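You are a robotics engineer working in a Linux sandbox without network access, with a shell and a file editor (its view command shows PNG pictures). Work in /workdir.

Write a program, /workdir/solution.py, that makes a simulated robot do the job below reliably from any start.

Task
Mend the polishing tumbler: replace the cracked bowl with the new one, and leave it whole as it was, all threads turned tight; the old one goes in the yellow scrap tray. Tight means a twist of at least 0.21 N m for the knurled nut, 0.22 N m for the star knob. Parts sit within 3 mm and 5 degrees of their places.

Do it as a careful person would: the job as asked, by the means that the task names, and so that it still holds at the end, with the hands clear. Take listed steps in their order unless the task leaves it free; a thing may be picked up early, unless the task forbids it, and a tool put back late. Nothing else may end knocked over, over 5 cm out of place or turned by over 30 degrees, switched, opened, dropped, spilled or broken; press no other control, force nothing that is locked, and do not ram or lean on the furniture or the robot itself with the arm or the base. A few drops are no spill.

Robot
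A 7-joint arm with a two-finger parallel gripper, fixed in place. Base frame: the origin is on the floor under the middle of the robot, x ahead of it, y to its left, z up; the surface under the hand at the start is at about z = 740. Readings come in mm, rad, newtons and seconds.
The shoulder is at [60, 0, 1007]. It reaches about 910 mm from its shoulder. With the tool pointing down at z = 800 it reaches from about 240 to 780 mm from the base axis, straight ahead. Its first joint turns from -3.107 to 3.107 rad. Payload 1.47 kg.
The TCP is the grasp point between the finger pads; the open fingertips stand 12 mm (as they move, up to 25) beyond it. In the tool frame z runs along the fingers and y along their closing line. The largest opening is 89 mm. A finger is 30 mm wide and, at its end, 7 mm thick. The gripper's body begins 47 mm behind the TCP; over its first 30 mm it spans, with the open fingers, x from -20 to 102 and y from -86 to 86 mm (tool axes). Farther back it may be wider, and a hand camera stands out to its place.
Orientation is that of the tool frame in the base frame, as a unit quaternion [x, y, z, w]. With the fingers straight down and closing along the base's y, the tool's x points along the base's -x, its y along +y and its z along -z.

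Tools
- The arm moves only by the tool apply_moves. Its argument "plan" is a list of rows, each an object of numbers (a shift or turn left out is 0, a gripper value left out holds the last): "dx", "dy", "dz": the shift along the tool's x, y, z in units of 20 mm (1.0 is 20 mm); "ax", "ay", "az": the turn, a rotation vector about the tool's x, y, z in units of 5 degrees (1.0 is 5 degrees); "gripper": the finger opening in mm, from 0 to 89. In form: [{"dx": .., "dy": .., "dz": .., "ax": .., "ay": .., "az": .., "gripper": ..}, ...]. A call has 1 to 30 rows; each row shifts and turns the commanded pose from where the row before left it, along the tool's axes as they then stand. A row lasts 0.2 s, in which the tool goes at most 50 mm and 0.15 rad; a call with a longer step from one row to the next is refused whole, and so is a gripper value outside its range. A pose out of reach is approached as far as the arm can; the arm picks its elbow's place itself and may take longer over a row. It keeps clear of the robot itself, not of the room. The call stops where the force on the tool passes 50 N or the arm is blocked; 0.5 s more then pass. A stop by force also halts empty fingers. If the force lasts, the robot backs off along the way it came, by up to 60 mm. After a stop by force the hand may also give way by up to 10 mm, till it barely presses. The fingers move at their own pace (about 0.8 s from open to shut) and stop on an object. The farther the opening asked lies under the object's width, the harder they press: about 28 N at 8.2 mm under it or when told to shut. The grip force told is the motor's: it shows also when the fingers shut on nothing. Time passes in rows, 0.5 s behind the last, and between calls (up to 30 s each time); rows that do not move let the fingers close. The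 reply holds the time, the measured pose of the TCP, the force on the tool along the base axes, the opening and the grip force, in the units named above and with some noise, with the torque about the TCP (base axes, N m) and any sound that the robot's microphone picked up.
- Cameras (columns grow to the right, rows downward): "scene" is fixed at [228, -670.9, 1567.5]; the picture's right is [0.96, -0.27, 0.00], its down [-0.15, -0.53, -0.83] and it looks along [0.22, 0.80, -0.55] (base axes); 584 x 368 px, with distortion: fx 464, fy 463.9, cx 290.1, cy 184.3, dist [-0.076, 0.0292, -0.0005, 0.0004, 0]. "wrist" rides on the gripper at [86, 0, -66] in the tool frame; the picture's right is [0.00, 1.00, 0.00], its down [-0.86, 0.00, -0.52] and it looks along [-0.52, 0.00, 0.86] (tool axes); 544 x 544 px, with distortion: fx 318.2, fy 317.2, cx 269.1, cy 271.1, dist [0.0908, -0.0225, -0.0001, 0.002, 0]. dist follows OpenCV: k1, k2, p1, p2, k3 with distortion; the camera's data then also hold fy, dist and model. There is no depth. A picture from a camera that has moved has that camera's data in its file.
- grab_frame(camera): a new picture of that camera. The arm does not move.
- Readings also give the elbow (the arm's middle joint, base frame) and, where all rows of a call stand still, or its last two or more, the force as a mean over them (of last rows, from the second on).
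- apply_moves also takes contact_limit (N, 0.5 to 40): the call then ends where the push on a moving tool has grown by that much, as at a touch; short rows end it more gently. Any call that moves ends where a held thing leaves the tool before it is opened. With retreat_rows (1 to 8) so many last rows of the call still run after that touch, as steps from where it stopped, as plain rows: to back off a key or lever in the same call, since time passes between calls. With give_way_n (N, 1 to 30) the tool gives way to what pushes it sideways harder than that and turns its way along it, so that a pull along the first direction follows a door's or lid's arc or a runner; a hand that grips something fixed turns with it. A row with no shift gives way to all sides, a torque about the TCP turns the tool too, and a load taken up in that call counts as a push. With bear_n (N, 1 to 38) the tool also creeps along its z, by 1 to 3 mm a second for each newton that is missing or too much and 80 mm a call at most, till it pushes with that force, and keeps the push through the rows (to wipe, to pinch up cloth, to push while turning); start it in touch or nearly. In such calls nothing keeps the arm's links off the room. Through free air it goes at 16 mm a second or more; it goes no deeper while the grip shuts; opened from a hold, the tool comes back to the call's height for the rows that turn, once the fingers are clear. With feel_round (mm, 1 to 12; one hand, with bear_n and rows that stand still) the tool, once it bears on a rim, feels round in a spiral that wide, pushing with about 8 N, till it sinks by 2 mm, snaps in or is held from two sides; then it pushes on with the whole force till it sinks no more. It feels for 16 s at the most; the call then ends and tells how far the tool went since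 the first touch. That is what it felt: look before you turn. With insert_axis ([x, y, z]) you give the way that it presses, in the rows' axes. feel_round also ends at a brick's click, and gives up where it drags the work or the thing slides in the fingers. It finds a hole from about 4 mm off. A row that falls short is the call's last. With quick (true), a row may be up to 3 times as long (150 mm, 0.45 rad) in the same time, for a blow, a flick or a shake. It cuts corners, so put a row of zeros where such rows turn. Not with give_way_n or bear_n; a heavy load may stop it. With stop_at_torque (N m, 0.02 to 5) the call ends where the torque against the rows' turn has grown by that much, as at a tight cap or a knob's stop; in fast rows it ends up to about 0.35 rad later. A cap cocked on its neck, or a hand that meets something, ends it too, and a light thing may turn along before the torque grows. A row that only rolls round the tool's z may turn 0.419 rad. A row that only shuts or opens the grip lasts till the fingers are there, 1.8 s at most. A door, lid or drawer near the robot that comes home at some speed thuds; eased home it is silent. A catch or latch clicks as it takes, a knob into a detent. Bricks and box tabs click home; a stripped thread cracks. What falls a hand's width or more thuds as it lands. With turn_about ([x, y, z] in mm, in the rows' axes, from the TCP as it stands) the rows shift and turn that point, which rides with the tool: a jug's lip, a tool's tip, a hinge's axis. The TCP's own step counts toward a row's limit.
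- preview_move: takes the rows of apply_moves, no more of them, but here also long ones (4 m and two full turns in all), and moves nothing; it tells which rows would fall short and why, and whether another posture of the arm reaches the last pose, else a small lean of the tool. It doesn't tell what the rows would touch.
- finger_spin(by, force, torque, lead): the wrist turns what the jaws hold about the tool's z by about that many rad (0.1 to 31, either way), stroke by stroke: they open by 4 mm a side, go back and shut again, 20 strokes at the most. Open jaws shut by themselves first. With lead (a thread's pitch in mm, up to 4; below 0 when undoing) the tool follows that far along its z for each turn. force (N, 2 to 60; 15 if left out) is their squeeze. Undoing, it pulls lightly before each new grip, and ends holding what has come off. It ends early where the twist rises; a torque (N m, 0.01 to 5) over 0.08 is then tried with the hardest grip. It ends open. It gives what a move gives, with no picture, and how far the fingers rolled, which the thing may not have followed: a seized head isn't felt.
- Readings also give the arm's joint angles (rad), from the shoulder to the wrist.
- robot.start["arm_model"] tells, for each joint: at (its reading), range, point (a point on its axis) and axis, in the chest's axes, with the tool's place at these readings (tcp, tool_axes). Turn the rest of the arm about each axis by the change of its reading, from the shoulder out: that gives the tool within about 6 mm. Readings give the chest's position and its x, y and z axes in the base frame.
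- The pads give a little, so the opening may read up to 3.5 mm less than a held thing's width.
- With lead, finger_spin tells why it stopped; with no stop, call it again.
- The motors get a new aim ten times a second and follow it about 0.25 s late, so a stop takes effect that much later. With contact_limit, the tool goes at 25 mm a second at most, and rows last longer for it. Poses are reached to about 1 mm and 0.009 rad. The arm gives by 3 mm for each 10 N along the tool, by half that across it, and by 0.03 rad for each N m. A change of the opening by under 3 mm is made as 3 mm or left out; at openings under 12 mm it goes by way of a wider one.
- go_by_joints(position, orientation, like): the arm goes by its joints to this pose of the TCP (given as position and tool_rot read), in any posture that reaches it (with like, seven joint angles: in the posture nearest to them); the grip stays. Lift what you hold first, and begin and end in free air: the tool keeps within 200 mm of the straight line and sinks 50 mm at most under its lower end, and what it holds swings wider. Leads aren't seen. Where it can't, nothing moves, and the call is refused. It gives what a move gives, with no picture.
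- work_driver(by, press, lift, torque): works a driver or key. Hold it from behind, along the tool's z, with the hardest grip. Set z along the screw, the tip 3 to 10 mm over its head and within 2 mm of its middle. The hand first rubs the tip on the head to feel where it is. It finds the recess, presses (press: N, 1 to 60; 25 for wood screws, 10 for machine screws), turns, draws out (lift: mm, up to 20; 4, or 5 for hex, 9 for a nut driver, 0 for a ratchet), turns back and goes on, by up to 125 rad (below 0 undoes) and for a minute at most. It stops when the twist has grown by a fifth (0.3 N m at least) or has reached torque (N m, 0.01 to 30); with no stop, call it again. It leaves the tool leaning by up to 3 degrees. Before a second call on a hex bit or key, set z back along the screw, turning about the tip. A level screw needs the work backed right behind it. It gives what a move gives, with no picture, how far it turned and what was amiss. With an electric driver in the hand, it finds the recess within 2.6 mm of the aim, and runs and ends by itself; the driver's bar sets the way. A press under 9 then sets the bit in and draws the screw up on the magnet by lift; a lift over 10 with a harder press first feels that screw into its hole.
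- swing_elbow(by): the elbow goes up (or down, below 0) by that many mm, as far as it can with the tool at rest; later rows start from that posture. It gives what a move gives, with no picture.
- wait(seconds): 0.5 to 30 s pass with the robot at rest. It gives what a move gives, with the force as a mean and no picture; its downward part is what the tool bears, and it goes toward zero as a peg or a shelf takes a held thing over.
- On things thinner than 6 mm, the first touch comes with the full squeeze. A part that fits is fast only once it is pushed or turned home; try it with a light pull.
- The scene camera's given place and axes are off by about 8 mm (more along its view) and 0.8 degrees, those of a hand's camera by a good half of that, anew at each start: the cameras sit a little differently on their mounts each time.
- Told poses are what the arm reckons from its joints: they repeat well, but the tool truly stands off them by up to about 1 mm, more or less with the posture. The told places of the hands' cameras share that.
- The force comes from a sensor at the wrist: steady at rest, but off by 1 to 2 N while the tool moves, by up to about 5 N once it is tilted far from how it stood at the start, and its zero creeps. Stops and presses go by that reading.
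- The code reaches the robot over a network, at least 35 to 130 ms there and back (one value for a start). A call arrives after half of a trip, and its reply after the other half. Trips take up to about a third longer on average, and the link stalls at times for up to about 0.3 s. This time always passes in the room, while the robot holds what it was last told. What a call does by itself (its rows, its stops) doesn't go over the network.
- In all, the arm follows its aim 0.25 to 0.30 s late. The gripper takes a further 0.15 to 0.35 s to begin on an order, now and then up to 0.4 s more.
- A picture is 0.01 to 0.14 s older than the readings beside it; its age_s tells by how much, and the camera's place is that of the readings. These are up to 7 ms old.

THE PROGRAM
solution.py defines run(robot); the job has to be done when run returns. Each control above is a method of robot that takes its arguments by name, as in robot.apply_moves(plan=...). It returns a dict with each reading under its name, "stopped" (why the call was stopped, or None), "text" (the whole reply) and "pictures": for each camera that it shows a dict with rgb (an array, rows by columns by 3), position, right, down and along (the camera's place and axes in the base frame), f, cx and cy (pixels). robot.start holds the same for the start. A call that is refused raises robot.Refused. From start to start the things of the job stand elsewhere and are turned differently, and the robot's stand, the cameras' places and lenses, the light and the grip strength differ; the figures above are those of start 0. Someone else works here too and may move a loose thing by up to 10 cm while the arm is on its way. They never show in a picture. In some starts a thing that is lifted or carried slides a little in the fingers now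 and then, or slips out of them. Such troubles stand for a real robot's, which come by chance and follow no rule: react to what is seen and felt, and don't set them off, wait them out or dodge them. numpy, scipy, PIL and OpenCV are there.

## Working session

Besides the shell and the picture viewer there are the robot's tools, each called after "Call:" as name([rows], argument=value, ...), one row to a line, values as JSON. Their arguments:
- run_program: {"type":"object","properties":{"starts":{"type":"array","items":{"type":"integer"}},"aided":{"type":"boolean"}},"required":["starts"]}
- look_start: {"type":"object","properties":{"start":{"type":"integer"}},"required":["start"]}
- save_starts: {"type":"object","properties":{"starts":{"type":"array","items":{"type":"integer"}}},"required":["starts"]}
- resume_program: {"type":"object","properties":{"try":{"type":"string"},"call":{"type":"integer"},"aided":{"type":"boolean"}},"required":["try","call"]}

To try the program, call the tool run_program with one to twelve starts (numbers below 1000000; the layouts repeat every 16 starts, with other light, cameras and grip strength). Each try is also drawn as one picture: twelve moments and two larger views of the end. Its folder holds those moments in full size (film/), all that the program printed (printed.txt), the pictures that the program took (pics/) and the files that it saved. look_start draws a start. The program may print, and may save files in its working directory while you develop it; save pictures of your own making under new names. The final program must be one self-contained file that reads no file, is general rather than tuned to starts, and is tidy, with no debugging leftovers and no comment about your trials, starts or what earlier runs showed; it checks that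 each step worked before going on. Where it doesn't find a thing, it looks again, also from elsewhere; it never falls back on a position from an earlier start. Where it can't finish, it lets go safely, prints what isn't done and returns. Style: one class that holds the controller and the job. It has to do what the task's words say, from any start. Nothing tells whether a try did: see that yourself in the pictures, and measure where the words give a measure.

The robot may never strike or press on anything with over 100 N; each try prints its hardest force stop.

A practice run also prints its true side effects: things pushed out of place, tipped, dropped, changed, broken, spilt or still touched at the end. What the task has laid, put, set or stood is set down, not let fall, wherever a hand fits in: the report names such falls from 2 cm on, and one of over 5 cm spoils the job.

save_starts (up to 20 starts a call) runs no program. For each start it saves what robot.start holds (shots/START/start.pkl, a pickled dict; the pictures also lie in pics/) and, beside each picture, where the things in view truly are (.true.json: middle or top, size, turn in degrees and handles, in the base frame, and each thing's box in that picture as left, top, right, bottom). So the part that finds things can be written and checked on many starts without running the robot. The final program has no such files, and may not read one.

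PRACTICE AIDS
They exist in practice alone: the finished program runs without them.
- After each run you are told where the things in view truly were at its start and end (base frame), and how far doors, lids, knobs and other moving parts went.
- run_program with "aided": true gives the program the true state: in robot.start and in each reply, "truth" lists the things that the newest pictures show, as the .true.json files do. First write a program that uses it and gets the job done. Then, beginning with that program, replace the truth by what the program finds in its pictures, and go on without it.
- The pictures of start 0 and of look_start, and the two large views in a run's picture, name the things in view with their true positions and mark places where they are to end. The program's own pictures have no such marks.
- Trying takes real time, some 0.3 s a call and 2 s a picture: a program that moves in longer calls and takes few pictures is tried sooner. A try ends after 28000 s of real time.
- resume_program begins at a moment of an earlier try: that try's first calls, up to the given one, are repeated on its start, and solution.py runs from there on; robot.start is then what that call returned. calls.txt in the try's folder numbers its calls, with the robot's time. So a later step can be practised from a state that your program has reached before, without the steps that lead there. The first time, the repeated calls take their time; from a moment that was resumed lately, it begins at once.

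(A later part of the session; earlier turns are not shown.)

```bash
cd /workdir/runs; ls; cat 013_start0/trace.txt | cut -c1-230 | sed -n 1,175p
```

```text
002_start0
003_start0
004_start0
005_start0
006_start0
007_start0
008_start0
009_start0
010_start0
011_start0
011_start1
011_start10
011_start11
011_start2
011_start3
011_start4
011_start5
011_start6
011_start7
011_start8
011_start9
012_start12
012_start13
012_start14
012_start15
012_start5
012_start8
013_start0
013_start1
013_start10
013_start11
013_start2
013_start3
013_start4
013_start5
013_start6
013_start7
013_start8
013_start9
  #1 apply2 {'contact_limit': 15} t3.7 p[293.9, 316.7, 1139.9] F[0.0, 0.3, -0.1] Tz0.0 g88.7 j7 -2.211  
  #2 go_by0  t6.9 p[275.1, 440.2, 1230.5] F[0.2, -0.1, 0.4] Tz0.02 g88.7 j7 -0.026  
  #3 apply1  t7.7 p[275.1, 440.1, 1230.3] F[0.1, -0.1, 0.3] Tz0.01 g88.7 j7 -0.028  
  #4 apply1  t8.5 p[275.1, 440.1, 1230.3] F[0.2, 0.0, 0.4] Tz0.01 g88.7 j7 -0.028  
  #5 pic
  #6 apply6  t10.3 p[445.8, 302.0, 1230.1] F[0.0, 0.4, 0.4] Tz-0.02 g88.7 j7 0.019  
  #7 pic
  #8 apply6  t12.2 p[538.5, 101.9, 1230.0] F[0.2, 0.4, 0.0] Tz-0.02 g88.7 j7 0.082  
  #9 pic
 find_box ((view,view,view),{'size': (200, 200), 'z': 762.0, 'tint': (0.17, -0.9 -> {centre=[566.68, 118.28] along=[0.04, -1.0] size=(200,200) error=7.42} 
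 spot (view,lid,[566.68, 118.28, 889.0],500) -> {foot=[511.11, 336.47, 889.0] score=0.93} 
 spot (view,lid,[566.68, 118.28, 889.0],500) -> {foot=[515.21, 332.0, 889.0] score=0.93} 
 spot (view,lid,[566.68, 118.28, 889.0],500) -> {foot=[511.99, 324.2, 889.0] score=0.83} 
 spot (view,new,[566.68, 118.28, 740.0],700) -> {foot=[492.36, 540.3, 740.0] score=0.82} 
 spot (view,new,[566.68, 118.28, 740.0],700) -> {foot=[494.8, 534.43, 740.0] score=0.68} 
 spot (view,new,[566.68, 118.28, 740.0],700) -> {foot=[493.27, 526.7, 740.0] score=0.23} 
  #10 apply8  t17.3 p[458.3, 291.0, 1057.3] F[-0.4, 0.3, 0.7] Tz0.01 g88.7 j7 -0.002  
  #11 pic
  #12 apply9  t20.1 p[514.7, 332.9, 1004.9] F[0.0, 0.2, -0.1] Tz0.01 g88.7 j7 -2.224  
  #13 pic
  #14 apply5  t21.9 p[515.0, 332.9, 1005.1] F[-0.1, 0.6, 0.3] Tz0.01 g88.7 j7 -0.801  
  #15 pic
  #16 apply5  t23.8 p[515.1, 332.6, 1005.2] F[0.1, 0.5, 0.2] Tz0.01 g88.7 j7 0.656  
  #17 pic
  #18 apply9  t26.4 p[482.1, 308.7, 990.5] F[0.3, 0.2, 0.1] Tz0.01 g88.7 j7 1.429  
  #19 pic
  #20 apply8  t28.9 p[514.7, 332.4, 1005.3] F[0.1, 0.3, 0.2] Tz0.0 g88.7 j7 2.059  
  #21 pic
  #22 apply2  t31.1 p[507.9, 335.8, 994.0] F[0.2, 0.0, 0.1] Tz0.01 g19.7 j7 2.065  
  #23 apply1 {'contact_limit': 3.0} t32.8 p[507.6, 335.8, 976.3] F[-0.3, -0.2, 0.6] Tz0.01 g19.7 j7 2.061 stopped in row 1: the force on the tool changed by as much a 
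 feel (960.95) -> True err [-0.06, 0.77, 0.0]
  #24 apply1  t33.6 p[507.5, 335.7, 996.3] F[0.0, 0.8, 0.4] Tz0.01 g19.7 j7 2.07  
 calibrate () -> None axis [507.66, 335.03] mount [-5.78, -0.05, -8.16, -0.88, -0.16, -0.15] datum 0.65
 find_box ((view,view,view),{'size': (200, 200), 'z': 762.0, 'tint': (0.17, -0.9 -> {centre=[560.65, 123.96] along=[0.04, -1.0] size=(200,200) error=1.40} 
 find_box ((view,view,view),{'size': (140, 44), 'z': 746.0, 'tint': (0.27, -0.3) -> {centre=[389.0, 108.0] along=[0.0, 1.0] size=(140,44) error=1.00} 
 spot (view,new,[492.36, 540.3, 740.0],40) -> {foot=[486.36, 540.26, 740.0] score=0.80} 
 spot (view,new,[492.36, 540.3, 740.0],40) -> {foot=[486.31, 540.05, 740.0] score=0.67} 
 spot (view,new,[492.36, 540.3, 740.0],40) -> {foot=[486.32, 537.93, 740.0] score=0.24} 
 choose (lid,arr,([0.0, 0.0, -38.0]),(0.00,0.09,0.17)) -> {score=43.62 foot=[366.0, 426.0, 740.0] point=[366.0, 426.0, 778.0] roll=-2.10 tilt=0.00 offset=[0.0, 0.0, -38.0]} 
== transfer (knob,lay_aside)
  #25 apply1  t36.2 p[507.5, 335.6, 996.4] F[0.1, 0.4, 0.0] Tz0.01 g49.6 j7 2.068  
  #26 apply1  t37.0 p[507.5, 335.6, 996.4] F[0.0, 0.4, -0.1] Tz0.01 g49.6 j7 2.068  
  #27 pic
 spot (view,lid,[507.66, 335.03, 889.0],120) -> {foot=[507.68, 335.12, 889.0] score=0.76} 
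 follow_stud (view) -> False axis [507.66, 335.03]
  #28 apply1  t37.9 p[507.8, 335.7, 985.2] F[0.4, 0.3, 0.1] Tz0.01 g49.6 j7 2.066  
  #29 apply1 {'contact_limit': 4.0} t39.5 p[507.7, 335.8, 957.3] F[0.2, 0.3, 0.2] Tz0.01 g49.6 j7 2.058  
 feel (957.50,4.00) -> False err [0.04, 0.77, -0.85]
  #30 apply1  t41.4 p[508.1, 335.8, 957.5] F[2.8, 0.9, 0.4] Tz0.03 g38.1 j7 2.058  
  #31 apply16  t45.2 p[508.1, 336.2, 958.6] F[2.5, 1.6, -4.3] Tz-0.01 g38.1 j7 -2.199  
  #32 apply27  t52.6 p[508.1, 336.0, 959.6] F[4.6, 1.5, -4.3] Tz-0.03 g37.1 j7 -2.201  
  #33 apply27  t59.8 p[507.7, 335.9, 960.7] F[4.6, 0.9, -3.7] Tz-0.02 g37.7 j7 -2.215  
  #34 apply27  t67.2 p[508.1, 335.9, 961.4] F[3.5, 2.0, -3.2] Tz-0.03 g37.7 j7 -2.206  
  #35 apply27  t74.1 p[508.1, 335.9, 962.4] F[3.4, 1.3, -3.2] Tz-0.01 g37.1 j7 -2.21  
  #36 apply27  t81.5 p[507.9, 335.9, 962.8] F[4.6, 1.7, -4.1] Tz-0.03 g38.1 j7 -2.203  
  #37 apply27  t88.9 p[507.9, 336.2, 962.9] F[4.3, 1.9, -4.7] Tz-0.03 g36.7 j7 -2.211  
  #38 apply27  t96.3 p[508.2, 336.0, 963.4] F[4.0, 2.3, -5.7] Tz-0.03 g37.7 j7 -2.196  
  #39 apply27  t103.4 p[507.2, 335.7, 967.0] F[-0.1, 0.3, -0.1] Tz0.0 g37.7 j7 -2.204  
  #40 apply1 {'contact_limit': 5.0} t104.3 p[507.2, 335.7, 976.0] F[0.2, 0.5, -0.4] Tz0.0 g37.7 j7 -2.203  
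 feel (975.30,5.00) -> False err [-0.46, 0.67, 0.05]
  #41 apply1 {'contact_limit': 8.0} t105.1 p[508.0, 335.3, 981.2] F[0.0, 0.3, -0.1] Tz0.0 g37.7 j7 -2.204  
 feel (980.50,8.00) -> False err [0.34, 0.27, 0.05]
 choose (knob,arr,([0.0, 0.0, -26.5]),(0.00)) -> {score=59.64 foot=[390.0, 222.0, 740.0] point=[390.0, 222.0, 766.5] roll=-1.80 tilt=0.00 offset=[0.0, 0.0, -26.5]} 
  #42 apply13  t108.6 p[389.4, 222.6, 816.9] F[0.4, 0.3, -0.4] Tz0.0 g37.7 j7 -1.806  
  #43 pic
 spot (view,knob,[389.4, 222.6, 789.75],10) -> {foot=[389.44, 221.11, 789.75] score=0.97} 
 weigh_up (knob,view) -> True offset [-1.04, 1.07, -26.5]
  #44 apply1  t109.5 p[389.1, 223.8, 807.0] F[0.0, 0.4, 0.1] Tz0.0 g37.7 j7 -1.805  
  #45 apply1 {'contact_limit': 4.0} t111.2 p[389.9, 224.0, 779.5] F[0.2, 0.2, -0.1] Tz0.0 g37.7 j7 -1.81  
  #46 apply1 {'contact_limit': 3.0} t112.6 p[390.0, 224.0, 767.3] F[0.0, 0.4, 0.1] Tz0.0 g37.7 j7 -1.81 stopped in row 1: the force on the tool changed by as much a 
 feel (756.50) -> True err [0.04, 0.51, 0.0]
  #47 apply1  t113.8 p[390.1, 224.0, 767.3] F[0.0, 0.5, -0.1] Tz0.0 g49.3 j7 -1.81  
  #48 apply2  t114.8 p[389.5, 224.4, 812.7] F[-0.1, 0.3, 0.0] Tz0.0 g49.3 j7 -1.803  
== transfer (fibre,lay_aside)
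  #49 apply1  t115.9 p[389.6, 224.4, 812.8] F[0.2, 0.4, 0.0] Tz0.0 g39.1 j7 -1.803  
  #50 apply16  t119.7 p[507.9, 336.0, 997.5] F[0.1, 0.5, 0.5] Tz0.0 g39.1 j7 0.049  
  #51 pic
 spot (view,lid,[507.66, 335.03, 889.0],120) -> {foot=[507.38, 334.78, 889.0] score=0.80} 
 follow_stud (view) -> True axis [507.49, 334.75]
  #52 apply1  t120.6 p[507.8, 335.2, 984.9] F[-0.2, 0.2, 0.1] Tz0.0 g39.1 j7 0.049  
  #53 apply1 {'contact_limit': 4.0} t122.5 p[507.2, 335.4, 951.4] F[0.2, 0.6, 0.0] Tz0.0 g39.1 j7 0.054  
 feel (950.60,4.00) -> False err [-0.29, 0.65, 0.15]
  #54 apply1  t123.7 p[507.1, 335.3, 951.0] F[0.0, 0.4, 0.5] Tz0.0 g27.5 j7 0.054  
  #55 apply1 {'contact_limit': 8.0} t125.4 p[507.3, 335.2, 981.0] F[0.2, 0.2, 0.1] Tz-0.01 g27.5 j7 0.051  
 feel (979.60,8.00) -> False err [-0.19, 0.45, 0.75]
 choose (fibre,[[389.0, 60.0, 753.0], [389.0, 108.0, 753.0], [389.0, 156.0, 75 -> {score=23.00 foot=[389.0, 60.0, 753.0] point=[389.0, 60.0, 778.6] roll=0.00 tilt=0.00 offset=[0.0, 0.0, -25.6]} 
  #56 apply16  t129.4 p[388.5, 60.5, 829.4] F[-0.3, 0.2, 0.1] Tz0.0 g27.5 j7 0.002  
  #57 pic
 spot (view,fibre,[388.5, 60.5, 803.15],10) -> {foot=[388.18, 59.88, 803.15] score=0.66} 
 weigh_up (fibre,view) -> True offset [-0.43, -0.55, -25.6]
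  #58 apply1  t130.3 p[388.7, 61.3, 818.7] F[-0.2, 0.0, 0.1] Tz0.0 g27.5 j7 0.003  
  #59 apply1 {'contact_limit': 4.0} t132.0 p[389.3, 61.1, 791.2] F[0.0, 0.2, 0.0] Tz0.0 g27.5 j7 0.0  
  #60 apply1 {'contact_limit': 3.0} t133.4 p[389.3, 61.4, 778.6] F[0.0, 0.3, -0.1] Tz0.0 g27.5 j7 0.0 stopped in row 1: the force on the tool changed by as much a 
 feel (768.60) -> True err [-0.02, 0.79, 0.0]
  #61 apply1  t134.6 p[389.2, 61.3, 778.6] F[-0.2, 0.3, 0.0] Tz0.0 g39.4 j7 0.0  
  #62 apply2  t135.6 p[388.4, 61.1, 823.7] F[-0.1, 0.1, 0.1] Tz0.0 g39.4 j7 0.002  
== transfer (lid,lay_aside)
  #63 apply1  t137.0 p[388.7, 61.1, 823.8] F[0.1, 0.1, -0.1] Tz0.0 g60.5 j7 0.002  
 choose (lid,arr,([0.0, 0.0, -38.0]),(0.00,0.09,0.17)) -> {score=43.62 foot=[366.0, 426.0, 740.0] point=[366.0, 426.0, 778.0] roll=-2.10 tilt=0.00 offset=[0.0, 0.0, -38.0]} 
  #64 apply14  t140.9 p[507.5, 335.3, 997.3] F[0.3, 0.3, 0.6] Tz0.0 g60.5 j7 0.051  
  #65 pic
 spot (view,lid,[507.49, 334.75, 889.0],120) -> {foot=[507.46, 334.7, 889.0] score=0.95} 
 follow_stud (view) -> True axis [507.2, 334.74]
  #66 apply1  t141.8 p[506.8, 335.2, 985.0] F[0.1, 0.3, 0.3] Tz0.0 g60.5 j7 0.052  
  #67 apply2 {'contact_limit': 4.0} t144.6 p[507.3, 335.3, 928.2] F[-0.3, 0.2, 0.1] Tz0.0 g60.5 j7 0.061  
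 feel (927.00,4.00) -> False err [0.1, 0.56, 0.55]
  #68 apply1  t146.5 p[507.3, 335.1, 927.8] F[0.0, 0.4, 0.2] Tz-0.01 g42.5 j7 0.061  
  #69 apply2 {'contact_limit': 8.0} t149.7 p[506.9, 335.1, 992.9] F[-0.4, 0.2, -1.1] Tz0.01 g42.5 j7 0.051  
 feel (992.00,8.00) -> False err [-0.3, 0.36, 0.25]
 choose (lid,arr,([0.0, 0.0, -38.0]),(0.00)) -> {score=43.62 foot=[366.0, 426.0, 740.0] point=[366.0, 426.0, 778.0] roll=-2.10 tilt=0.00 offset=[0.0, 0.0, -38.0]} 
  #70 apply28  t156.2 p[366.1, 426.6, 854.3] F[0.0, 0.4, -0.1] Tz0.0 g42.5 j7 -1.92  
  #71 pic
 weigh_up (lid,view) -> True offset [1.01, 0.88, -38.0]
  #72 apply1  t157.0 p[367.3, 427.4, 844.2] F[-0.3, 0.0, -0.7] Tz0.0 g42.5 j7 -1.911  
  #73 apply2 {'contact_limit': 4.0} t159.7 p[367.2, 427.5, 790.6] F[0.2, 0.2, -0.5] Tz0.01 g42.5 j7 -1.857  
  #74 apply1 {'contact_limit': 3.0} t161.1 p[367.1, 427.2, 778.7] F[-0.1, 0.0, 0.2] Tz0.0 g42.5 j7 -1.859 stopped in row 1: the force on the tool changed by as much a 
 feel (768.00) -> True err [0.01, 0.42, 0.0]
  #75 apply1  t162.3 p[367.0, 427.2, 778.7] F[-0.1, 0.2, 0.0] Tz0.01 g60.9 j7 -1.859  
  #76 apply2  t163.3 p[366.4, 427.9, 824.0] F[0.2, 0.5, -0.2] Tz0.01 g60.9 j7 -1.897  
== transfer (nut,lay_aside)
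  #77 apply1  t164.5 p[366.6, 427.7, 824.1] F[-0.1, 0.3, -0.1] Tz0.0 g38.8 j7 -1.899  
  #78 apply22  t169.5 p[507.2, 335.8, 996.9] F[-0.4, 0.4, 0.2] Tz0.01 g38.8 j7 2.22  
  #79 pic
 spot (view,old,[507.2, 334.74, 825.0],120) -> {foot=[508.44, 334.3, 825.0] score=0.66} 
 follow_stud (view) -> True axis [507.93, 335.3]
  #80 apply1  t170.4 p[507.6, 335.7, 984.3] F[0.2, 0.2, 0.1] Tz0.01 g38.8 j7 2.222  
  #81 apply2 {'contact_limit': 4.0} t173.9 p[507.2, 336.0, 910.8] F[0.1, 0.2, 0.1] Tz0.01 g38.8 j7 2.229  
 feel (910.50,4.00) -> False err [-0.73, 0.7, -0.35]
  #82 apply1  t175.1 p[507.9, 336.0, 911.3] F[2.2, 1.0, 0.2] Tz0.01 g27.9 j7 2.229  
  #83 apply16  t178.8 p[507.4, 336.1, 911.6] F[3.2, 2.8, -7.0] Tz-0.01 g27.2 j7 -1.988  
  #84 apply27  t186.2 p[508.2, 335.7, 913.2] F[4.6, 2.3, -4.7] Tz0.0 g27.5 j7 -1.988  
  #85 apply27  t193.6 p[508.1, 335.6, 913.4] F[4.5, 2.7, -5.0] Tz-0.01 g27.5 j7 -1.988  
  #86 apply27  t201.0 p[508.1, 335.9, 914.2] F[2.2, 1.7, -4.8] Tz-0.02 g27.2 j7 -1.986  
  #87 apply27  t208.4 p[508.6, 335.7, 914.8] F[4.3, 1.1, -5.3] Tz-0.02 g27.9 j7 -1.99  
  #88 apply27  t215.8 p[508.4, 335.7, 915.4] F[4.4, 1.6, -5.0] Tz-0.02 g27.2 j7 -1.995  
  #89 apply27  t223.3 p[508.2, 335.7, 916.5] F[4.5, 1.4, -4.8] Tz-0.02 g27.9 j7 -1.993  
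  #90 apply27  t230.7 p[507.8, 335.9, 917.3] F[2.4, 1.4, -4.5] Tz-0.01 g27.5 j7 -1.995  
  #91 apply27  t238.1 p[508.0, 335.8, 921.1] F[-0.1, 0.1, -0.9] Tz0.01 g27.5 j7 -1.995  
  #92 apply1 {'contact_limit': 5.0} t239.0 p[507.5, 335.9, 928.9] F[-0.2, 0.2, -0.6] Tz0.01 g27.5 j7 -1.998  
 feel (928.30,5.00) -> False err [-0.43, 0.6, -0.05]
  #93 apply2 {'contact_limit': 8.0} t241.7 p[507.1, 335.8, 981.3] F[-0.1, 0.2, -0.8] Tz0.01 g27.5 j7 -2.026  
 feel (980.50,8.00) -> False err [-0.83, 0.5, 0.15]
 choose (nut,arr,([0.0, 0.0, -26.5]),(0.00)) -> {score=58.02 foot=[606.0, 438.0, 740.0] point=[606.0, 438.0, 766.5] roll=-0.30 tilt=0.00 offset=[0.0, 0.0, -26.5]} 
  #94 apply24  t247.4 p[606.1, 439.7, 818.9] F[0.1, 0.2, 0.2] Tz0.01 g27.5 j7 -0.188  
  #95 pic
 spot (view,nut,[606.1, 439.7, 791.75],10) -> {foot=[604.7, 437.45, 791.75] score=0.85} 
 weigh_up (nut,view) -> True offset [-2.65, -0.1, -26.5]
  #96 apply1  t248.4 p[606.7, 441.1, 807.7] F[-0.3, 0.3, -0.8] Tz0.0 g27.5 j7 -0.188  
  #97 apply1 {'contact_limit': 4.0} t250.1 p[606.7, 440.1, 778.8] F[-0.1, 0.2, -0.5] Tz0.01 g27.5 j7 -0.185  
  #98 apply1 {'contact_limit': 3.0} t251.6 p[607.1, 440.9, 765.9] F[-0.8, 0.0, 0.5] Tz0.01 g27.5 j7 -0.185 stopped in row 1: the force on the tool changed by as much a 
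 feel (756.50) -> True err [-0.3, 0.65, 0.0]
  #99 apply1  t252.8 p[607.1, 441.0, 765.9] F[-0.7, 0.4, 0.0] Tz0.01 g39.1 j7 -0.185  
  #100 apply2  t253.8 p[606.7, 441.0, 810.9] F[-0.2, 0.0, -0.1] Tz0.0 g39.1 j7 -0.192  
== transfer (steel,lay_aside)
  #101 apply1  t254.5 p[606.9, 440.9, 810.7] F[-0.1, 0.1, 0.1] Tz0.0 g39.1 j7 -0.192  
  #102 apply9  t257.1 p[507.5, 335.6, 997.0] F[-0.5, 0.0, 0.2] Tz0.01 g39.1 j7 0.068  
  #103 pic
 spot (view,old,[507.93, 335.3, 825.0],120) -> {foot=[507.21, 334.93, 825.0] score=0.59} 
 follow_stud (view) -> True axis [507.25, 334.72]
  #104 apply1  t258.0 p[506.8, 334.6, 984.4] F[-0.2, 0.0, -0.1] Tz0.01 g39.1 j7 0.068  
  #105 apply2 {'contact_limit': 4.0} t261.8 p[507.1, 335.0, 905.5] F[-0.2, -0.1, 0.3] Tz0.01 g39.1 j7 0.086  
 feel (904.60,4.00) -> False err [-0.15, 0.28, 0.25]
  #106 apply1  t263.2 p[507.2, 335.1, 905.5] F[-0.3, 0.2, 0.3] Tz0.01 g28.9 j7 0.086  
  #107 apply2 {'contact_limit': 8.0} t266.8 p[506.9, 335.3, 980.4] F[-0.4, 0.4, -0.4] Tz0.01 g28.9 j7 0.068  
 feel (979.60,8.00) -> False err [-0.35, 0.58, 0.15]
 choose (steel,[[389.0, 108.0, 753.0], [389.0, 156.0, 753.0]],([0.0, 0.0, -25. -> {score=22.55 foot=[389.0, 156.0, 753.0] point=[389.0, 156.0, 778.6] roll=-0.45 tilt=0.00 offset=[0.0, 0.0, -25.6]} 
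  #108 apply14  t270.4 p[388.6, 156.5, 830.1] F[-0.1, 0.6, 0.4] Tz0.01 g28.9 j7 -0.476  
  #109 pic
 spot (view,steel,[388.6, 156.5, 803.85],10) -> {foot=[389.32, 157.18, 803.85] score=0.79} 
 weigh_up (steel,view) -> True offset [0.98, -0.13, -25.6]
  #110 apply1  t271.3 p[387.2, 155.6, 819.6] F[-0.1, 0.0, 0.3] Tz0.01 g28.9 j7 -0.471  
  #111 apply1 {'contact_limit': 4.0} t273.0 p[387.8, 155.9, 791.1] F[-0.3, 0.1, 0.0] Tz0.01 g28.9 j7 -0.449  
  #112 apply1 {'contact_limit': 3.0} t274.4 p[388.4, 155.3, 779.1] F[-0.7, 0.2, 0.9] Tz0.01 g28.9 j7 -0.436 stopped in row 1: the force on the tool changed by as much a 
 feel (768.60) -> True err [0.12, -0.02, 0.0]
  #113 apply1  t275.8 p[387.4, 155.9, 778.9] F[-0.3, 0.3, 0.3] Tz0.01 g40.5 j7 -0.436  
```

View /workdir/start0/pics/000_scene.png

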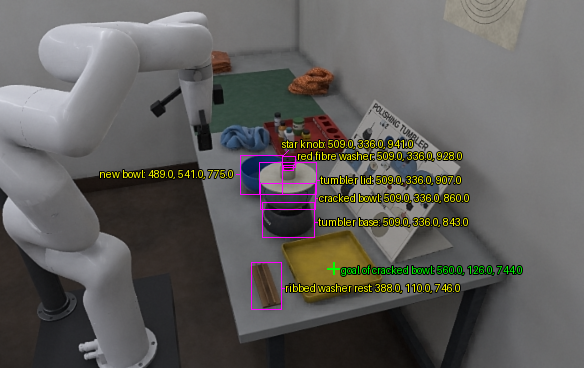

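```bash
cd /workdir/runs; cat 013_start0/trace.txt | cut -c1-210 | sed -n 176,460p | grep -v '^ choose' | cut -c1-190 | sed 's/stopped in row \([0-9]*\): the force on the tool changed.*/CONTACT/; s/{.contact_limit.: \([0-9.]*\)}/cl\1/'
```

```text
  #114 apply2  t276.8 p[387.9, 156.2, 824.3] F[-0.1, 0.0, 0.4] Tz0.0 g40.5 j7 -0.475  
== transfer (cushion,lay_aside)
  #115 apply1  t277.9 p[387.7, 156.0, 824.3] F[-0.3, 0.0, 0.3] Tz0.01 g47.6 j7 -0.476  
  #116 apply12  t281.1 p[506.8, 335.1, 996.4] F[-0.6, 0.2, 0.2] Tz0.01 g47.6 j7 0.068  
  #117 pic
 spot (view,old,[507.25, 334.72, 825.0],120) -> {foot=[507.45, 334.7, 825.0] score=0.64} 
 follow_stud (view) -> True axis [507.27, 334.78]
  #118 apply1  t282.1 p[506.6, 335.2, 984.7] F[-0.3, 0.1, 0.3] Tz0.01 g47.6 j7 0.072  
  #119 apply3 cl4.0 t286.0 p[506.6, 334.9, 900.2] F[0.1, 0.1, 0.3] Tz0.01 g47.6 j7 0.091  
 feel (900.00,4.00) -> False err [-0.67, 0.12, -0.45]
  #120 apply1  t287.2 p[506.6, 334.9, 901.3] F[-0.1, 0.4, 0.2] Tz0.01 g35.7 j7 0.091  
  #121 apply3 cl8.0 t291.1 p[506.8, 335.1, 983.8] F[-0.1, 0.0, 0.0] Tz0.01 g35.7 j7 0.07  
 feel (983.00,8.00) -> False err [-0.47, 0.32, 0.15]
  #122 apply16  t295.1 p[388.6, 108.1, 832.8] F[0.2, 0.1, -0.1] Tz0.0 g35.7 j7 -1.223  
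  #123 pic
 spot (view,cushion,[388.6, 108.1, 803.15],10) -> {foot=[388.04, 110.33, 803.15] score=0.78} 
 weigh_up (cushion,view) -> True offset [2.2, 0.67, -29.0]
  #124 apply1  t296.0 p[389.3, 106.1, 823.0] F[-0.2, 0.2, 0.4] Tz0.0 g35.7 j7 -1.218  
  #125 apply1 cl4.0 t297.7 p[389.0, 105.6, 794.8] F[-0.1, 0.4, 0.1] Tz0.01 g35.7 j7 -1.208  
  #126 apply1 cl3.0 t299.1 p[389.2, 106.3, 782.8] F[-0.2, 0.0, 0.1] Tz0.01 g35.7 j7 -1.199 CONTACT
 feel (772.00) -> True err [-0.34, 0.53, 0.0]
  #127 apply1  t300.3 p[389.2, 106.3, 782.8] F[-0.1, 0.0, 0.0] Tz0.01 g47.6 j7 -1.199  
  #128 apply2  t301.3 p[388.8, 106.0, 828.2] F[-0.1, 0.1, 0.4] Tz0.01 g47.6 j7 -1.22  
== transfer (old,scrap)
  #129 apply1  t302.9 p[388.9, 106.0, 828.1] F[0.0, 0.2, 0.1] Tz0.01 g31.6 j7 -1.22  
  #130 apply20  t307.5 p[507.9, 335.5, 996.8] F[0.2, 0.1, -0.2] Tz0.0 g31.6 j7 1.772  
  #131 pic
 spot (view,old,[507.27, 334.78, 825.0],120) -> {foot=[507.25, 335.06, 825.0] score=0.62} 
 follow_stud (view) -> True axis [507.47, 335.15]
  #132 apply2  t308.7 p[448.4, 291.4, 984.8] F[-0.4, 0.1, 0.2] Tz0.0 g31.6 j7 1.618  
  #133 apply3 cl4.0 t312.6 p[448.2, 291.9, 902.1] F[-0.2, -0.1, 0.1] Tz0.01 g31.6 j7 1.716  
 feel (901.00,4.00) -> False err [-0.84, 0.51, 0.45]
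  #134 apply1  t314.0 p[449.1, 291.6, 901.7] F[2.0, 1.0, 0.1] Tz-0.04 g5.1 j7 1.719  
  #135 apply4 cl8.0 t319.8 p[448.7, 291.2, 1030.5] F[-0.1, -0.1, -1.5] Tz0.0 g5.1 j7 1.593  
 feel (1030.00,8.00) -> False err [-0.34, -0.19, -0.15]
  #136 apply16  t323.7 p[567.4, 51.8, 895.1] F[-0.1, 0.6, -1.4] Tz0.0 g5.1 j7 0.147  
  #137 pic
 weigh_up (old,view) -> True offset [-0.89, 71.58, -76.0]
  #138 apply1  t324.6 p[568.4, 53.4, 884.7] F[0.0, 0.2, -1.3] Tz0.01 g5.1 j7 0.15  
  #139 apply2 cl4.0 t327.3 p[568.6, 53.0, 832.2] F[-0.1, 0.0, -1.4] Tz0.01 g5.1 j7 0.204  
  #140 apply1 cl3.0 t328.7 p[568.9, 52.5, 820.9] F[0.2, 0.1, -1.2] Tz0.01 g5.1 j7 0.215 CONTACT
 feel (810.00) -> True err [-0.04, -0.35, 0.0]
  #141 apply1  t330.1 p[568.9, 52.5, 821.0] F[-0.1, 0.0, 0.2] Tz0.01 g32.0 j7 0.215  
  #142 apply2  t331.1 p[568.1, 53.0, 865.1] F[-0.2, 0.2, 0.1] Tz0.01 g32.0 j7 0.164  
== transfer (new,put_on)
  #143 apply1  t332.2 p[568.5, 52.9, 865.4] F[-0.4, 0.2, 0.1] Tz0.0 g32.0 j7 0.164  
  #144 apply20  t336.7 p[538.3, 488.8, 896.4] F[-0.1, 0.0, 0.3] Tz0.0 g32.0 j7 0.23  
  #145 pic
 spot (view,new,[486.36, 540.26, 740.0],30) -> {foot=[487.53, 539.78, 740.0] score=0.53} 
  #146 apply2  t337.8 p[539.8, 488.4, 850.8] F[-0.6, 0.2, 0.3] Tz0.01 g32.0 j7 0.248  
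  #147 apply1 cl4.0 t339.7 p[539.0, 488.2, 816.2] F[-0.1, 0.2, 0.2] Tz0.01 g32.0 j7 0.258  
  #148 apply1  t341.1 p[539.5, 489.1, 816.8] F[-0.4, 0.0, 0.4] Tz0.03 g4.8 j7 0.258  
  #149 apply1  t342.1 p[539.2, 488.1, 831.4] F[-0.4, -0.1, -1.2] Tz0.01 g4.8 j7 0.255  
  #150 apply22  t347.0 p[448.9, 291.0, 1034.3] F[-0.6, -0.1, -1.9] Tz0.0 g4.8 j7 1.583  
  #151 pic
 weigh_up (new,view) -> True offset [-0.19, 71.45, -76.0]
  #152 apply1  t347.9 p[450.1, 292.3, 1030.7] F[-0.1, 0.0, -1.5] Tz0.01 g4.8 j7 1.583  
  #153 apply1 cl5.0 t349.1 p[449.9, 292.1, 1015.8] F[-0.5, 0.4, -1.6] Tz0.02 g4.8 j7 1.585  
 feel (1015.50,5.00) -> False err [-0.48, -0.09, -0.35]
  #154 apply3 cl3.0 t354.6 p[450.0, 292.3, 902.0] F[-0.2, 0.0, -1.3] Tz0.02 g4.8 j7 1.642 CONTACT
 feel (897.00) -> True err [-0.38, 0.11, 0.0]
  #155 apply1  t355.7 p[450.0, 292.3, 902.1] F[-0.3, 0.1, 0.3] Tz0.01 g32.0 j7 1.642  
  #156 apply3  t356.9 p[449.9, 292.0, 996.5] F[-0.5, -0.1, -0.1] Tz0.02 g32.0 j7 1.588  
  #157 go_by0  t357.7 p[449.9, 292.3, 996.4] F[-0.2, 0.0, -0.2] Tz0.01 g32.0 j7 1.588  
== transfer (cushion,put_on)
  #158 apply1  t359.0 p[449.9, 292.3, 996.4] F[-0.4, 0.0, 0.0] Tz0.01 g47.9 j7 1.588  
  #159 apply18  t363.2 p[388.5, 107.7, 824.6] F[-0.4, 0.0, -0.2] Tz0.01 g47.9 j7 -1.288  
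  #160 pic
 spot (view,cushion,[389.0, 108.0, 753.0],30) -> {foot=[388.91, 107.15, 753.0] score=0.91} 
  #161 apply1  t364.1 p[389.0, 107.0, 814.0] F[-0.2, 0.2, 0.1] Tz0.01 g47.9 j7 -1.278  
  #162 apply1 cl4.0 t366.1 p[389.0, 106.8, 780.1] F[-0.4, 0.0, 0.4] Tz0.02 g47.9 j7 -1.211  
  #163 apply1  t367.4 p[388.9, 106.8, 780.1] F[-0.4, -0.1, 0.5] Tz0.01 g34.0 j7 -1.211  
  #164 apply1  t368.2 p[388.8, 107.6, 795.3] F[-0.1, -0.2, -0.2] Tz0.01 g34.0 j7 -1.244  
  #165 apply15  t371.9 p[507.4, 334.9, 997.6] F[-0.4, -0.1, -0.1] Tz0.01 g34.0 j7 0.161  
  #166 pic
 spot (view,new,[507.47, 335.15, 825.0],120) -> {foot=[507.82, 335.07, 825.0] score=0.45} 
 follow_stud (view) -> True axis [508.06, 336.48]
 spot (view,cushion,[507.4, 334.9, 970.45],10) -> {foot=[508.33, 335.25, 970.45] score=0.59} 
 weigh_up (cushion,view) -> True offset [0.95, -0.27, -26.5]
  #167 apply1  t372.9 p[506.7, 335.8, 981.5] F[-0.2, -0.2, 0.4] Tz0.01 g34.0 j7 0.166  
  #168 apply1 cl5.0 t374.1 p[506.7, 335.8, 965.8] F[-0.2, -0.3, 0.1] Tz0.01 g35.4 j7 0.171  
 feel (966.00,5.00) -> False err [-0.44, -0.32, -0.85]
  #169 apply2 cl3.0 t377.4 p[506.9, 336.1, 907.5] F[-0.1, -0.4, 0.3] Tz0.01 g35.7 j7 0.201 CONTACT
 feel (899.50) -> True err [-0.24, -0.02, 0.0]
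  #170 apply2 cl12.0 t380.9 p[507.2, 336.1, 981.4] F[-0.2, 0.1, -0.1] Tz0.01 g35.7 j7 0.161  
 feel (980.50,12.00) -> False err [0.06, -0.02, 0.25]
  #171 apply3  t382.1 p[507.3, 336.0, 998.2] F[-0.3, 0.0, -0.2] Tz0.01 g35.7 j7 0.154  
  #172 pic
 spot (view,new,[508.06, 336.48, 825.0],120) -> {foot=[507.14, 335.31, 825.0] score=0.44} 
 follow_stud (view) -> True axis [507.53, 334.57]
 spot (view,cushion,[508.23, 336.35, 971.05],10) -> {foot=[508.07, 335.67, 971.05] score=0.67} 
 weigh_up (cushion,view) -> True offset [0.42, -0.72, -26.5]
  #173 apply1  t383.1 p[506.5, 334.7, 981.2] F[0.0, 0.2, 0.6] Tz0.01 g35.7 j7 0.157  
  #174 apply1 cl5.0 t384.2 p[506.6, 334.5, 966.4] F[-0.5, -0.2, 0.4] Tz0.01 g35.7 j7 0.162  
 feel (966.00,5.00) -> False err [-0.16, -0.4, -0.25]
  #175 apply2 cl3.0 t387.5 p[506.6, 334.8, 900.6] F[-0.1, 0.2, 0.2] Tz0.01 g35.7 j7 0.195  
 feel (899.50) -> False err [-0.16, -0.1, 0.45]
  #176 apply1  t388.6 p[506.6, 334.8, 900.6] F[-0.4, 0.0, 0.2] Tz0.0 g47.6 j7 0.195  
  #177 apply3  t389.8 p[506.2, 334.9, 996.6] F[0.0, 0.1, -0.3] Tz0.01 g47.6 j7 0.145  
  #178 go_by0  t390.6 p[506.6, 334.7, 996.4] F[-0.3, 0.1, 0.0] Tz0.01 g47.6 j7 0.145  
== transfer (steel,put_on)
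  #179 apply1  t392.0 p[506.6, 334.7, 996.4] F[-0.1, -0.1, -0.1] Tz0.01 g40.8 j7 0.145  
  #180 apply12  t395.0 p[388.8, 155.9, 823.7] F[-0.5, -0.4, -0.2] Tz0.01 g40.8 j7 -0.52  
  #181 pic
 spot (view,steel,[389.0, 156.0, 753.0],30) -> {foot=[387.7, 155.39, 753.0] score=0.99} 
  #182 apply1  t395.8 p[387.4, 156.1, 813.3] F[-0.5, 0.1, 0.4] Tz0.0 g40.8 j7 -0.501  
  #183 apply1 cl4.0 t397.8 p[387.6, 155.5, 779.1] F[-0.4, 0.1, 0.3] Tz0.01 g40.8 j7 -0.408  
  #184 apply1  t399.1 p[387.5, 155.5, 779.2] F[-0.3, -0.1, 0.7] Tz0.01 g28.9 j7 -0.408  
  #185 apply1  t400.1 p[387.3, 155.9, 794.0] F[-0.4, -0.2, -0.2] Tz0.0 g28.6 j7 -0.454  
  #186 apply13  t403.4 p[507.6, 335.5, 996.7] F[-0.2, -0.1, -0.5] Tz0.01 g28.6 j7 0.152  
  #187 pic
 spot (view,new,[507.53, 334.57, 825.0],120) -> {foot=[507.94, 336.02, 825.0] score=0.44} 
 follow_stud (view) -> True axis [507.36, 334.66]
 spot (view,steel,[507.6, 335.5, 970.45],10) -> {foot=[508.1, 335.16, 970.45] score=0.82} 
 weigh_up (steel,view) -> True offset [0.2, -0.57, -25.6]
  #188 apply1  t404.4 p[506.4, 335.4, 980.0] F[-0.6, 0.0, -0.3] Tz0.01 g28.6 j7 0.154  
  #189 apply1 cl5.0 t405.6 p[506.4, 335.5, 964.9] F[-0.6, 0.1, 0.1] Tz0.0 g28.6 j7 0.171  
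 feel (965.10,5.00) -> False err [-0.46, 0.49, -0.85]
  #190 apply2 cl3.0 t409.0 p[507.1, 335.4, 905.3] F[-0.6, -0.2, 0.4] Tz0.0 g28.6 j7 0.202 CONTACT
 feel (900.60) -> True err [0.24, 0.39, 0.0]
  #191 apply1  t410.2 p[507.1, 335.4, 905.2] F[-0.5, 0.0, -0.2] Tz0.01 g40.5 j7 0.202  
  #192 apply3  t411.4 p[506.5, 334.8, 996.7] F[-0.2, -0.1, 0.0] Tz0.0 g40.5 j7 0.152  
  #193 go_by0  t412.1 p[506.7, 334.8, 996.6] F[-0.4, 0.1, 0.2] Tz0.0 g40.5 j7 0.152  
== transfer (nut,put_on)
  #194 apply1  t413.1 p[506.6, 334.8, 996.6] F[-0.3, -0.2, 0.2] Tz0.0 g40.5 j7 0.152  
  #195 apply10  t415.8 p[605.7, 437.7, 811.5] F[-0.6, 0.1, 0.0] Tz0.01 g40.5 j7 -0.103  
  #196 pic
 spot (view,nut,[606.0, 438.0, 740.0],30) -> {foot=[606.43, 439.98, 740.0] score=0.63} 
  #197 apply1  t416.8 p[605.7, 439.9, 801.4] F[-0.3, 0.0, 0.1] Tz0.01 g40.5 j7 -0.099  
  #198 apply1 cl4.0 t418.8 p[606.3, 439.7, 767.2] F[-0.2, 0.1, 0.0] Tz0.01 g40.5 j7 -0.08  
  #199 apply1  t419.9 p[606.3, 439.8, 767.1] F[-0.1, 0.2, 0.2] Tz0.01 g27.5 j7 -0.084  
  #200 apply1  t420.9 p[606.0, 439.8, 782.1] F[-0.6, 0.0, -0.2] Tz0.02 g27.5 j7 -0.087  
  #201 apply23  t426.1 p[507.2, 334.5, 997.2] F[-0.2, -0.3, -0.8] Tz0.0 g27.5 j7 -1.885  
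  #202 pic
 spot (view,new,[507.36, 334.66, 825.0],120) -> {foot=[506.68, 335.96, 825.0] score=0.53} 
 follow_stud (view) -> True axis [508.12, 335.17]
 spot (view,nut,[507.2, 334.5, 970.05],10) -> {foot=[505.83, 334.05, 970.05] score=0.83} 
 weigh_up (nut,view) -> True offset [1.18, 0.84, -26.5]
  #203 apply1  t427.0 p[509.4, 335.8, 981.0] F[-0.6, 0.0, -0.8] Tz0.0 g27.5 j7 -1.874  
  #204 apply1 cl5.0 t428.1 p[509.7, 335.3, 966.4] F[-0.6, -0.1, -0.2] Tz0.01 g27.5 j7 -1.868  
 feel (966.00,5.00) -> False err [0.21, -0.32, -0.25]
  #205 apply2 cl3.0 t431.0 p[509.5, 335.3, 918.2] F[-0.1, -0.2, 0.7] Tz0.03 g27.2 j7 -1.836 CONTACT
 feel (913.00) -> True err [0.01, -0.32, 0.0]
  #206 apply1  t432.4 p[509.4, 335.3, 918.2] F[-0.4, 0.0, 0.2] Tz0.01 g39.1 j7 -1.836  
  #207 apply1  t433.1 p[508.4, 334.6, 918.6] F[-0.3, 0.0, 0.2] Tz0.01 g39.1 j7 -1.836  
  #208 apply2  t434.5 p[508.7, 335.7, 918.4] F[0.3, 1.4, 3.1] Tz0.03 g27.2 j7 -1.836  
  #209 apply11 {'stop_at_torque': 0.08} t437.3 p[508.0, 336.3, 917.7] F[1.0, 3.0, 1.3] Tz0.03 g27.2 j7 2.285  
  #210 apply15  t441.9 p[507.8, 335.8, 917.7] F[0.6, 2.5, 1.2] Tz0.02 g27.5 j7 -1.843  
  #211 apply11 {'stop_at_torque': 0.08} t445.1 p[508.3, 335.8, 916.4] F[2.1, 3.7, 0.0] Tz0.04 g27.5 j7 2.281  
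  #212 apply15  t450.3 p[508.6, 335.8, 916.8] F[0.8, 2.4, 1.5] Tz0.0 g27.5 j7 -1.868  
  #213 apply11 {'stop_at_torque': 0.08} t454.3 p[508.0, 336.1, 915.6] F[2.4, 4.0, -0.1] Tz0.03 g27.5 j7 2.279  
  #214 apply15  t459.5 p[508.4, 335.6, 916.0] F[0.7, 2.4, 1.1] Tz0.01 g27.2 j7 -1.885  
  #215 apply11 {'stop_at_torque': 0.08} t463.1 p[508.1, 336.2, 915.1] F[1.4, 2.7, 0.0] Tz0.02 g27.2 j7 2.278  
  #216 apply15  t467.9 p[507.8, 336.0, 914.9] F[0.3, 1.1, 0.0] Tz0.0 g27.9 j7 -1.887  
  #217 apply11 {'stop_at_torque': 0.08} t471.5 p[508.2, 335.6, 913.8] F[1.6, 3.6, 0.0] Tz0.02 g27.9 j7 2.271  
  #218 apply15  t477.1 p[508.1, 335.8, 914.1] F[0.8, 2.1, -0.3] Tz0.02 g27.2 j7 -1.887  
  #219 apply11 {'stop_at_torque': 0.08} t480.3 p[508.3, 335.6, 913.1] F[1.7, 3.6, 0.0] Tz0.03 g27.2 j7 2.271  
  #220 apply15  t485.4 p[508.2, 335.8, 913.4] F[0.6, 2.3, -0.1] Tz0.01 g27.5 j7 -1.901  
  #221 apply11 {'stop_at_torque': 0.08} t488.1 p[508.1, 335.7, 912.3] F[2.3, 3.6, 0.3] Tz0.03 g27.5 j7 2.257  
  #222 apply15  t493.5 p[508.3, 335.7, 913.4] F[0.6, 2.2, 0.9] Tz0.01 g27.5 j7 -1.92  
  #223 apply11 {'stop_at_torque': 0.08} t497.1 p[507.8, 336.0, 912.7] F[1.3, 3.0, 0.0] Tz0.02 g27.5 j7 2.258  
  #224 apply15  t502.0 p[507.9, 335.9, 912.4] F[0.4, 2.1, 0.0] Tz0.0 g27.2 j7 -1.92  
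  #225 apply11 {'stop_at_torque': 0.08} t504.9 p[507.9, 335.9, 911.6] F[-0.8, 1.3, 0.6] Tz-0.09 g27.2 j7 0.326 stopped in row 7: the torque grew by the amount asked; the c 
  #226 finge0 {'by': 3.0, 'force': 25.0, 'torque': 0.3, 'lead': 1.0} t517.5 p[507.9, 335.8, 911.2] F[-0.4, -0.1, -0.4] Tz0.01 g41.1 j7 0.702 the twist at the wrist rose to the torque asked f
  #227 apply3  t518.7 p[507.3, 336.0, 996.2] F[-0.3, 0.3, -0.3] Tz0.01 g41.1 j7 0.675  
  #228 go_by0  t519.5 p[507.7, 335.8, 996.8] F[-0.4, 0.5, -0.1] Tz0.0 g41.1 j7 0.675  
== transfer (lid,put_on)
  #229 apply1  t520.8 p[507.7, 335.8, 996.7] F[-0.4, 0.2, -0.3] Tz0.0 g60.5 j7 0.675  
  #230 apply10  t523.4 p[365.8, 426.3, 858.9] F[-0.7, 0.4, 0.2] Tz0.0 g60.5 j7 0.749  
  #231 pic
 spot (view,lid,[366.0, 426.0, 740.0],30) -> {foot=[365.3, 426.31, 740.0] score=0.95} 
  #232 apply2  t524.5 p[365.3, 426.4, 812.6] F[-0.4, 0.2, 0.0] Tz0.01 g60.5 j7 0.791  
  #233 apply1 cl4.0 t526.4 p[365.2, 425.9, 778.7] F[-0.4, 0.0, -0.2] Tz0.01 g60.5 j7 0.82  
  #234 apply1  t528.3 p[365.1, 425.9, 779.0] F[-0.3, 0.1, -0.6] Tz0.0 g42.8 j7 0.82  
  #235 apply1  t529.1 p[364.5, 425.9, 792.9] F[-0.4, -0.2, -0.8] Tz0.0 g42.8 j7 0.806  
  #236 apply12  t532.1 p[507.6, 335.3, 996.0] F[-0.8, 0.4, -1.0] Tz0.0 g42.8 j7 0.087  
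  #237 pic
 weigh_up (lid,view) -> True offset [0.17, -0.57, -38.0]
  #238 apply1  t532.9 p[507.1, 335.2, 992.6] F[-0.6, 0.1, -0.5] Tz0.0 g42.8 j7 0.091  
  #239 apply1 cl5.0 t534.1 p[507.5, 335.2, 978.1] F[-0.2, 0.0, -0.5] Tz0.0 g42.8 j7 0.094  
 feel (977.50,5.00) -> False err [-0.14, -0.32, -0.05]
  #240 apply2 cl3.0 t537.1 p[507.6, 335.4, 928.0] F[-0.6, 0.2, -0.3] Tz0.0 g42.8 j7 0.108 CONTACT
 feel (923.00) -> True err [-0.04, -0.12, 0.0]
  #241 apply1  t538.5 p[507.6, 335.5, 928.0] F[-0.4, 0.0, -0.2] Tz0.0 g59.8 j7 0.108  
  #242 apply2  t539.5 p[506.7, 335.7, 996.6] F[-0.3, 0.0, -0.4] Tz0.0 g59.8 j7 0.089  
  #243 go_by0  t540.2 p[507.2, 335.6, 996.6] F[-0.5, 0.2, -0.2] Tz0.0 g59.8 j7 0.089  
== transfer (fibre,put_on)
  #244 apply1  t541.5 p[507.2, 335.6, 996.6] F[-0.7, 0.1, -0.2] Tz0.0 g39.1 j7 0.089  
  #245 apply14  t544.9 p[388.7, 60.3, 824.2] F[-0.4, 0.2, -0.1] Tz0.01 g39.1 j7 0.398  
  #246 pic
 spot (view,fibre,[389.0, 60.0, 753.0],30) -> {foot=[389.47, 60.51, 753.0] score=0.92} 
  #247 apply1  t545.8 p[389.0, 60.5, 812.9] F[-0.4, 0.2, -0.1] Tz0.0 g39.1 j7 0.403  
  #248 apply1 cl4.0 t547.7 p[389.2, 60.4, 779.5] F[-0.2, 0.0, -0.3] Tz0.0 g39.1 j7 0.431  
  #249 apply1  t548.9 p[389.2, 60.4, 779.7] F[-0.2, 0.0, -0.1] Tz0.0 g27.2 j7 0.431  
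  #250 apply1  t549.7 p[388.8, 60.3, 794.1] F[-0.6, 0.1, -0.3] Tz0.0 g27.2 j7 0.417  
  #251 apply15  t554.1 p[507.8, 334.9, 998.2] F[-0.4, 0.2, -0.3] Tz0.0 g27.2 j7 0.089  
  #252 pic
 spot (view,lid,[508.12, 335.17, 889.0],120) -> {foot=[508.15, 335.2, 889.0] score=0.62} 
 follow_stud (view) -> True axis [507.03, 334.82]
 spot (view,fibre,[507.8, 334.9, 971.95],10) -> {foot=[507.71, 334.78, 971.95] score=0.66} 
 weigh_up (fibre,view) -> True offset [-0.15, -0.04, -25.6]
  #253 apply1  t555.8 p[507.2, 334.6, 980.3] F[-0.6, 0.2, 0.1] Tz0.0 g27.2 j7 0.086  
  #254 apply1 cl5.0 t556.9 p[507.2, 335.0, 965.3] F[-0.9, 0.0, 0.1] Tz0.0 g27.2 j7 0.089  
 feel (965.10,5.00) -> False err [0.08, 0.06, -0.45]
  #255 apply1 cl3.0 t558.5 p[507.2, 335.4, 951.7] F[-0.8, -0.1, 0.8] Tz0.0 g27.2 j7 0.094 CONTACT
 feel (946.60) -> True err [0.08, 0.46, 0.0]
  #256 apply1  t559.7 p[507.2, 335.4, 951.6] F[-0.6, 0.0, 0.2] Tz0.0 g39.1 j7 0.094  
  #257 apply2  t560.6 p[507.1, 335.2, 995.9] F[-0.7, -0.2, -0.3] Tz0.0 g39.1 j7 0.082  
  #258 go_by0  t561.4 p[507.3, 335.1, 996.1] F[-0.7, -0.1, -0.1] Tz0.0 g39.1 j7 0.082  
== transfer (knob,put_on)
  #259 apply1  t562.7 p[507.2, 335.1, 996.1] F[-0.6, -0.2, -0.2] Tz0.0 g49.3 j7 0.082  
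  #260 apply16  t566.5 p[390.3, 222.2, 812.3] F[-0.4, -0.1, -0.1] Tz0.0 g49.3 j7 -1.763  
  #261 pic
 spot (view,knob,[390.0, 222.0, 740.0],30) -> {foot=[390.25, 222.58, 740.0] score=0.99} 
  #262 apply1  t567.4 p[390.5, 222.4, 801.1] F[-0.5, -0.1, -0.2] Tz0.0 g49.3 j7 -1.735  
  #263 apply1 cl4.0 t569.3 p[390.2, 222.6, 767.6] F[-0.6, -0.1, 0.0] Tz0.01 g49.3 j7 -1.634  
  #264 apply1  t571.2 p[390.1, 222.5, 767.7] F[-0.6, 0.0, 0.1] Tz0.0 g37.7 j7 -1.635  
  #265 apply1  t572.0 p[389.8, 223.0, 781.5] F[-0.6, 0.0, -0.3] Tz0.0 g37.7 j7 -1.676  
  #266 apply12  t575.8 p[506.9, 334.6, 998.7] F[-0.2, -0.4, -0.7] Tz0.0 g37.7 j7 -2.046  
  #267 pic
 spot (view,lid,[507.03, 334.82, 889.0],120) -> {foot=[508.04, 335.18, 889.0] score=0.56} 
 follow_stud (view) -> False axis [507.03, 334.82]
 spot (view,knob,[506.9, 334.6, 971.55],10) -> {foot=[506.4, 334.02, 971.55] score=0.99} 
 weigh_up (knob,view) -> True offset [0.3, 0.71, -26.5]
  #268 apply1  t576.7 p[507.2, 335.0, 983.1] F[-0.8, -0.1, -0.1] Tz0.0 g37.1 j7 -2.047  
  #269 apply1 cl5.0 t577.8 p[507.4, 335.6, 967.6] F[1.8, 2.0, -0.3] Tz0.0 g37.1 j7 -2.04  
 feel (966.00,5.00) -> False err [-0.12, 0.19, 0.95]
  #270 apply1 cl3.0 t578.9 p[507.8, 335.9, 964.7] F[3.2, 2.8, 0.0] Tz-0.01 g37.1 j7 -2.037 CONTACT
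 feel (959.70) -> True err [0.28, 0.49, 0.0]
  #271 apply1  t581.3 p[508.1, 335.9, 963.4] F[-0.6, -0.1, -0.1] Tz0.01 g49.3 j7 -2.037  
  #272 apply1  t582.1 p[507.0, 335.3, 963.8] F[-0.5, 0.1, -0.2] Tz0.01 g49.3 j7 -2.037  
  #273 apply2  t583.5 p[506.8, 336.0, 963.7] F[0.9, 1.9, 1.2] Tz0.0 g37.1 j7 -2.037  
  #274 apply11 {'stop_at_torque': 0.08} t587.5 p[508.0, 334.5, 963.0] F[3.0, 0.5, 0.3] Tz0.03 g37.1 j7 2.22  
  #275 apply15  t592.9 p[507.1, 335.9, 963.4] F[0.6, 2.4, 0.9] Tz-0.01 g38.1 j7 -2.053  
  #276 apply11 {'stop_at_torque': 0.08} t597.2 p[508.2, 334.8, 962.6] F[2.0, 1.6, -0.2] Tz0.04 g38.1 j7 2.213  
  #277 apply15  t602.8 p[507.3, 335.9, 961.9] F[0.7, 2.7, -0.3] Tz0.0 g36.7 j7 -2.044  
  #278 apply11 {'stop_at_torque': 0.08} t607.1 p[508.1, 334.9, 961.3] F[3.0, 1.2, -0.4] Tz0.04 g36.7 j7 2.217  
  #279 apply15  t612.6 p[506.9, 336.2, 961.6] F[1.1, 2.4, 1.0] Tz-0.01 g37.7 j7 -2.053  
  #280 apply11 {'stop_at_torque': 0.08} t616.1 p[508.1, 334.5, 960.7] F[1.6, 0.5, -0.1] Tz0.04 g37.7 j7 2.215  
  #281 apply15  t621.1 p[507.3, 335.6, 961.4] F[1.1, 2.5, 0.9] Tz-0.01 g37.7 j7 -2.046  
  #282 apply11 {'stop_at_torque': 0.08} t625.1 p[508.2, 334.6, 960.5] F[1.5, 0.5, 1.4] Tz0.03 g37.7 j7 2.217  
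  #283 apply15  t630.0 p[506.9, 335.8, 960.5] F[0.2, 2.3, 1.2] Tz0.01 g37.1 j7 -2.053  
  #284 apply11 {'stop_at_torque': 0.08} t634.2 p[508.5, 334.4, 959.6] F[2.6, 1.8, 0.3] Tz0.02 g37.1 j7 2.213  
  #285 apply15  t640.3 p[507.4, 335.5, 960.0] F[1.2, 2.1, 1.0] Tz-0.02 g37.7 j7 -2.056  
  #286 apply11 {'stop_at_torque': 0.08} t644.6 p[508.2, 334.6, 959.2] F[1.3, 0.0, 1.6] Tz0.03 g37.7 j7 2.213  
  #287 apply15  t650.1 p[506.9, 335.5, 958.7] F[0.6, 2.1, 0.7] Tz-0.01 g36.4 j7 -2.061  
  #288 apply11 {'stop_at_torque': 0.08} t654.4 p[508.3, 333.9, 958.0] F[3.3, 1.1, -0.2] Tz0.03 g36.4 j7 2.208  
  #289 apply15  t659.1 p[507.1, 335.5, 957.9] F[0.7, 2.2, 1.2] Tz0.0 g37.7 j7 -2.061  
  #290 apply11 {'stop_at_torque': 0.08} t661.9 p[509.1, 335.3, 957.6] F[-1.1, 0.9, 0.1] Tz0.0 g37.7 j7 0.333 stopped in row 8: the torque grew by the amount asked; the c 
  #291 finge0 {'by': 3.0, 'force': 25.0, 'torque': 0.3, 'lead': 1.0} t676.5 p[508.9, 334.9, 957.5] F[-0.4, -0.2, -0.4] Tz0.0 g55.8 j7 0.887 the twist at the wrist rose to the torque asked fo
  #292 apply1  t677.2 p[508.4, 334.7, 996.0] F[-0.3, 0.0, -0.5] Tz0.0 g55.8 j7 0.883  
  #293 go_by0  t678.0 p[508.5, 334.8, 996.9] F[-0.5, -0.1, -0.3] Tz0.01 g55.8 j7 0.883  
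  #294 apply2  t679.0 p[508.9, 334.8, 1055.6] F[-0.2, 0.0, -0.5] Tz0.0 g55.8 j7 0.88  
```

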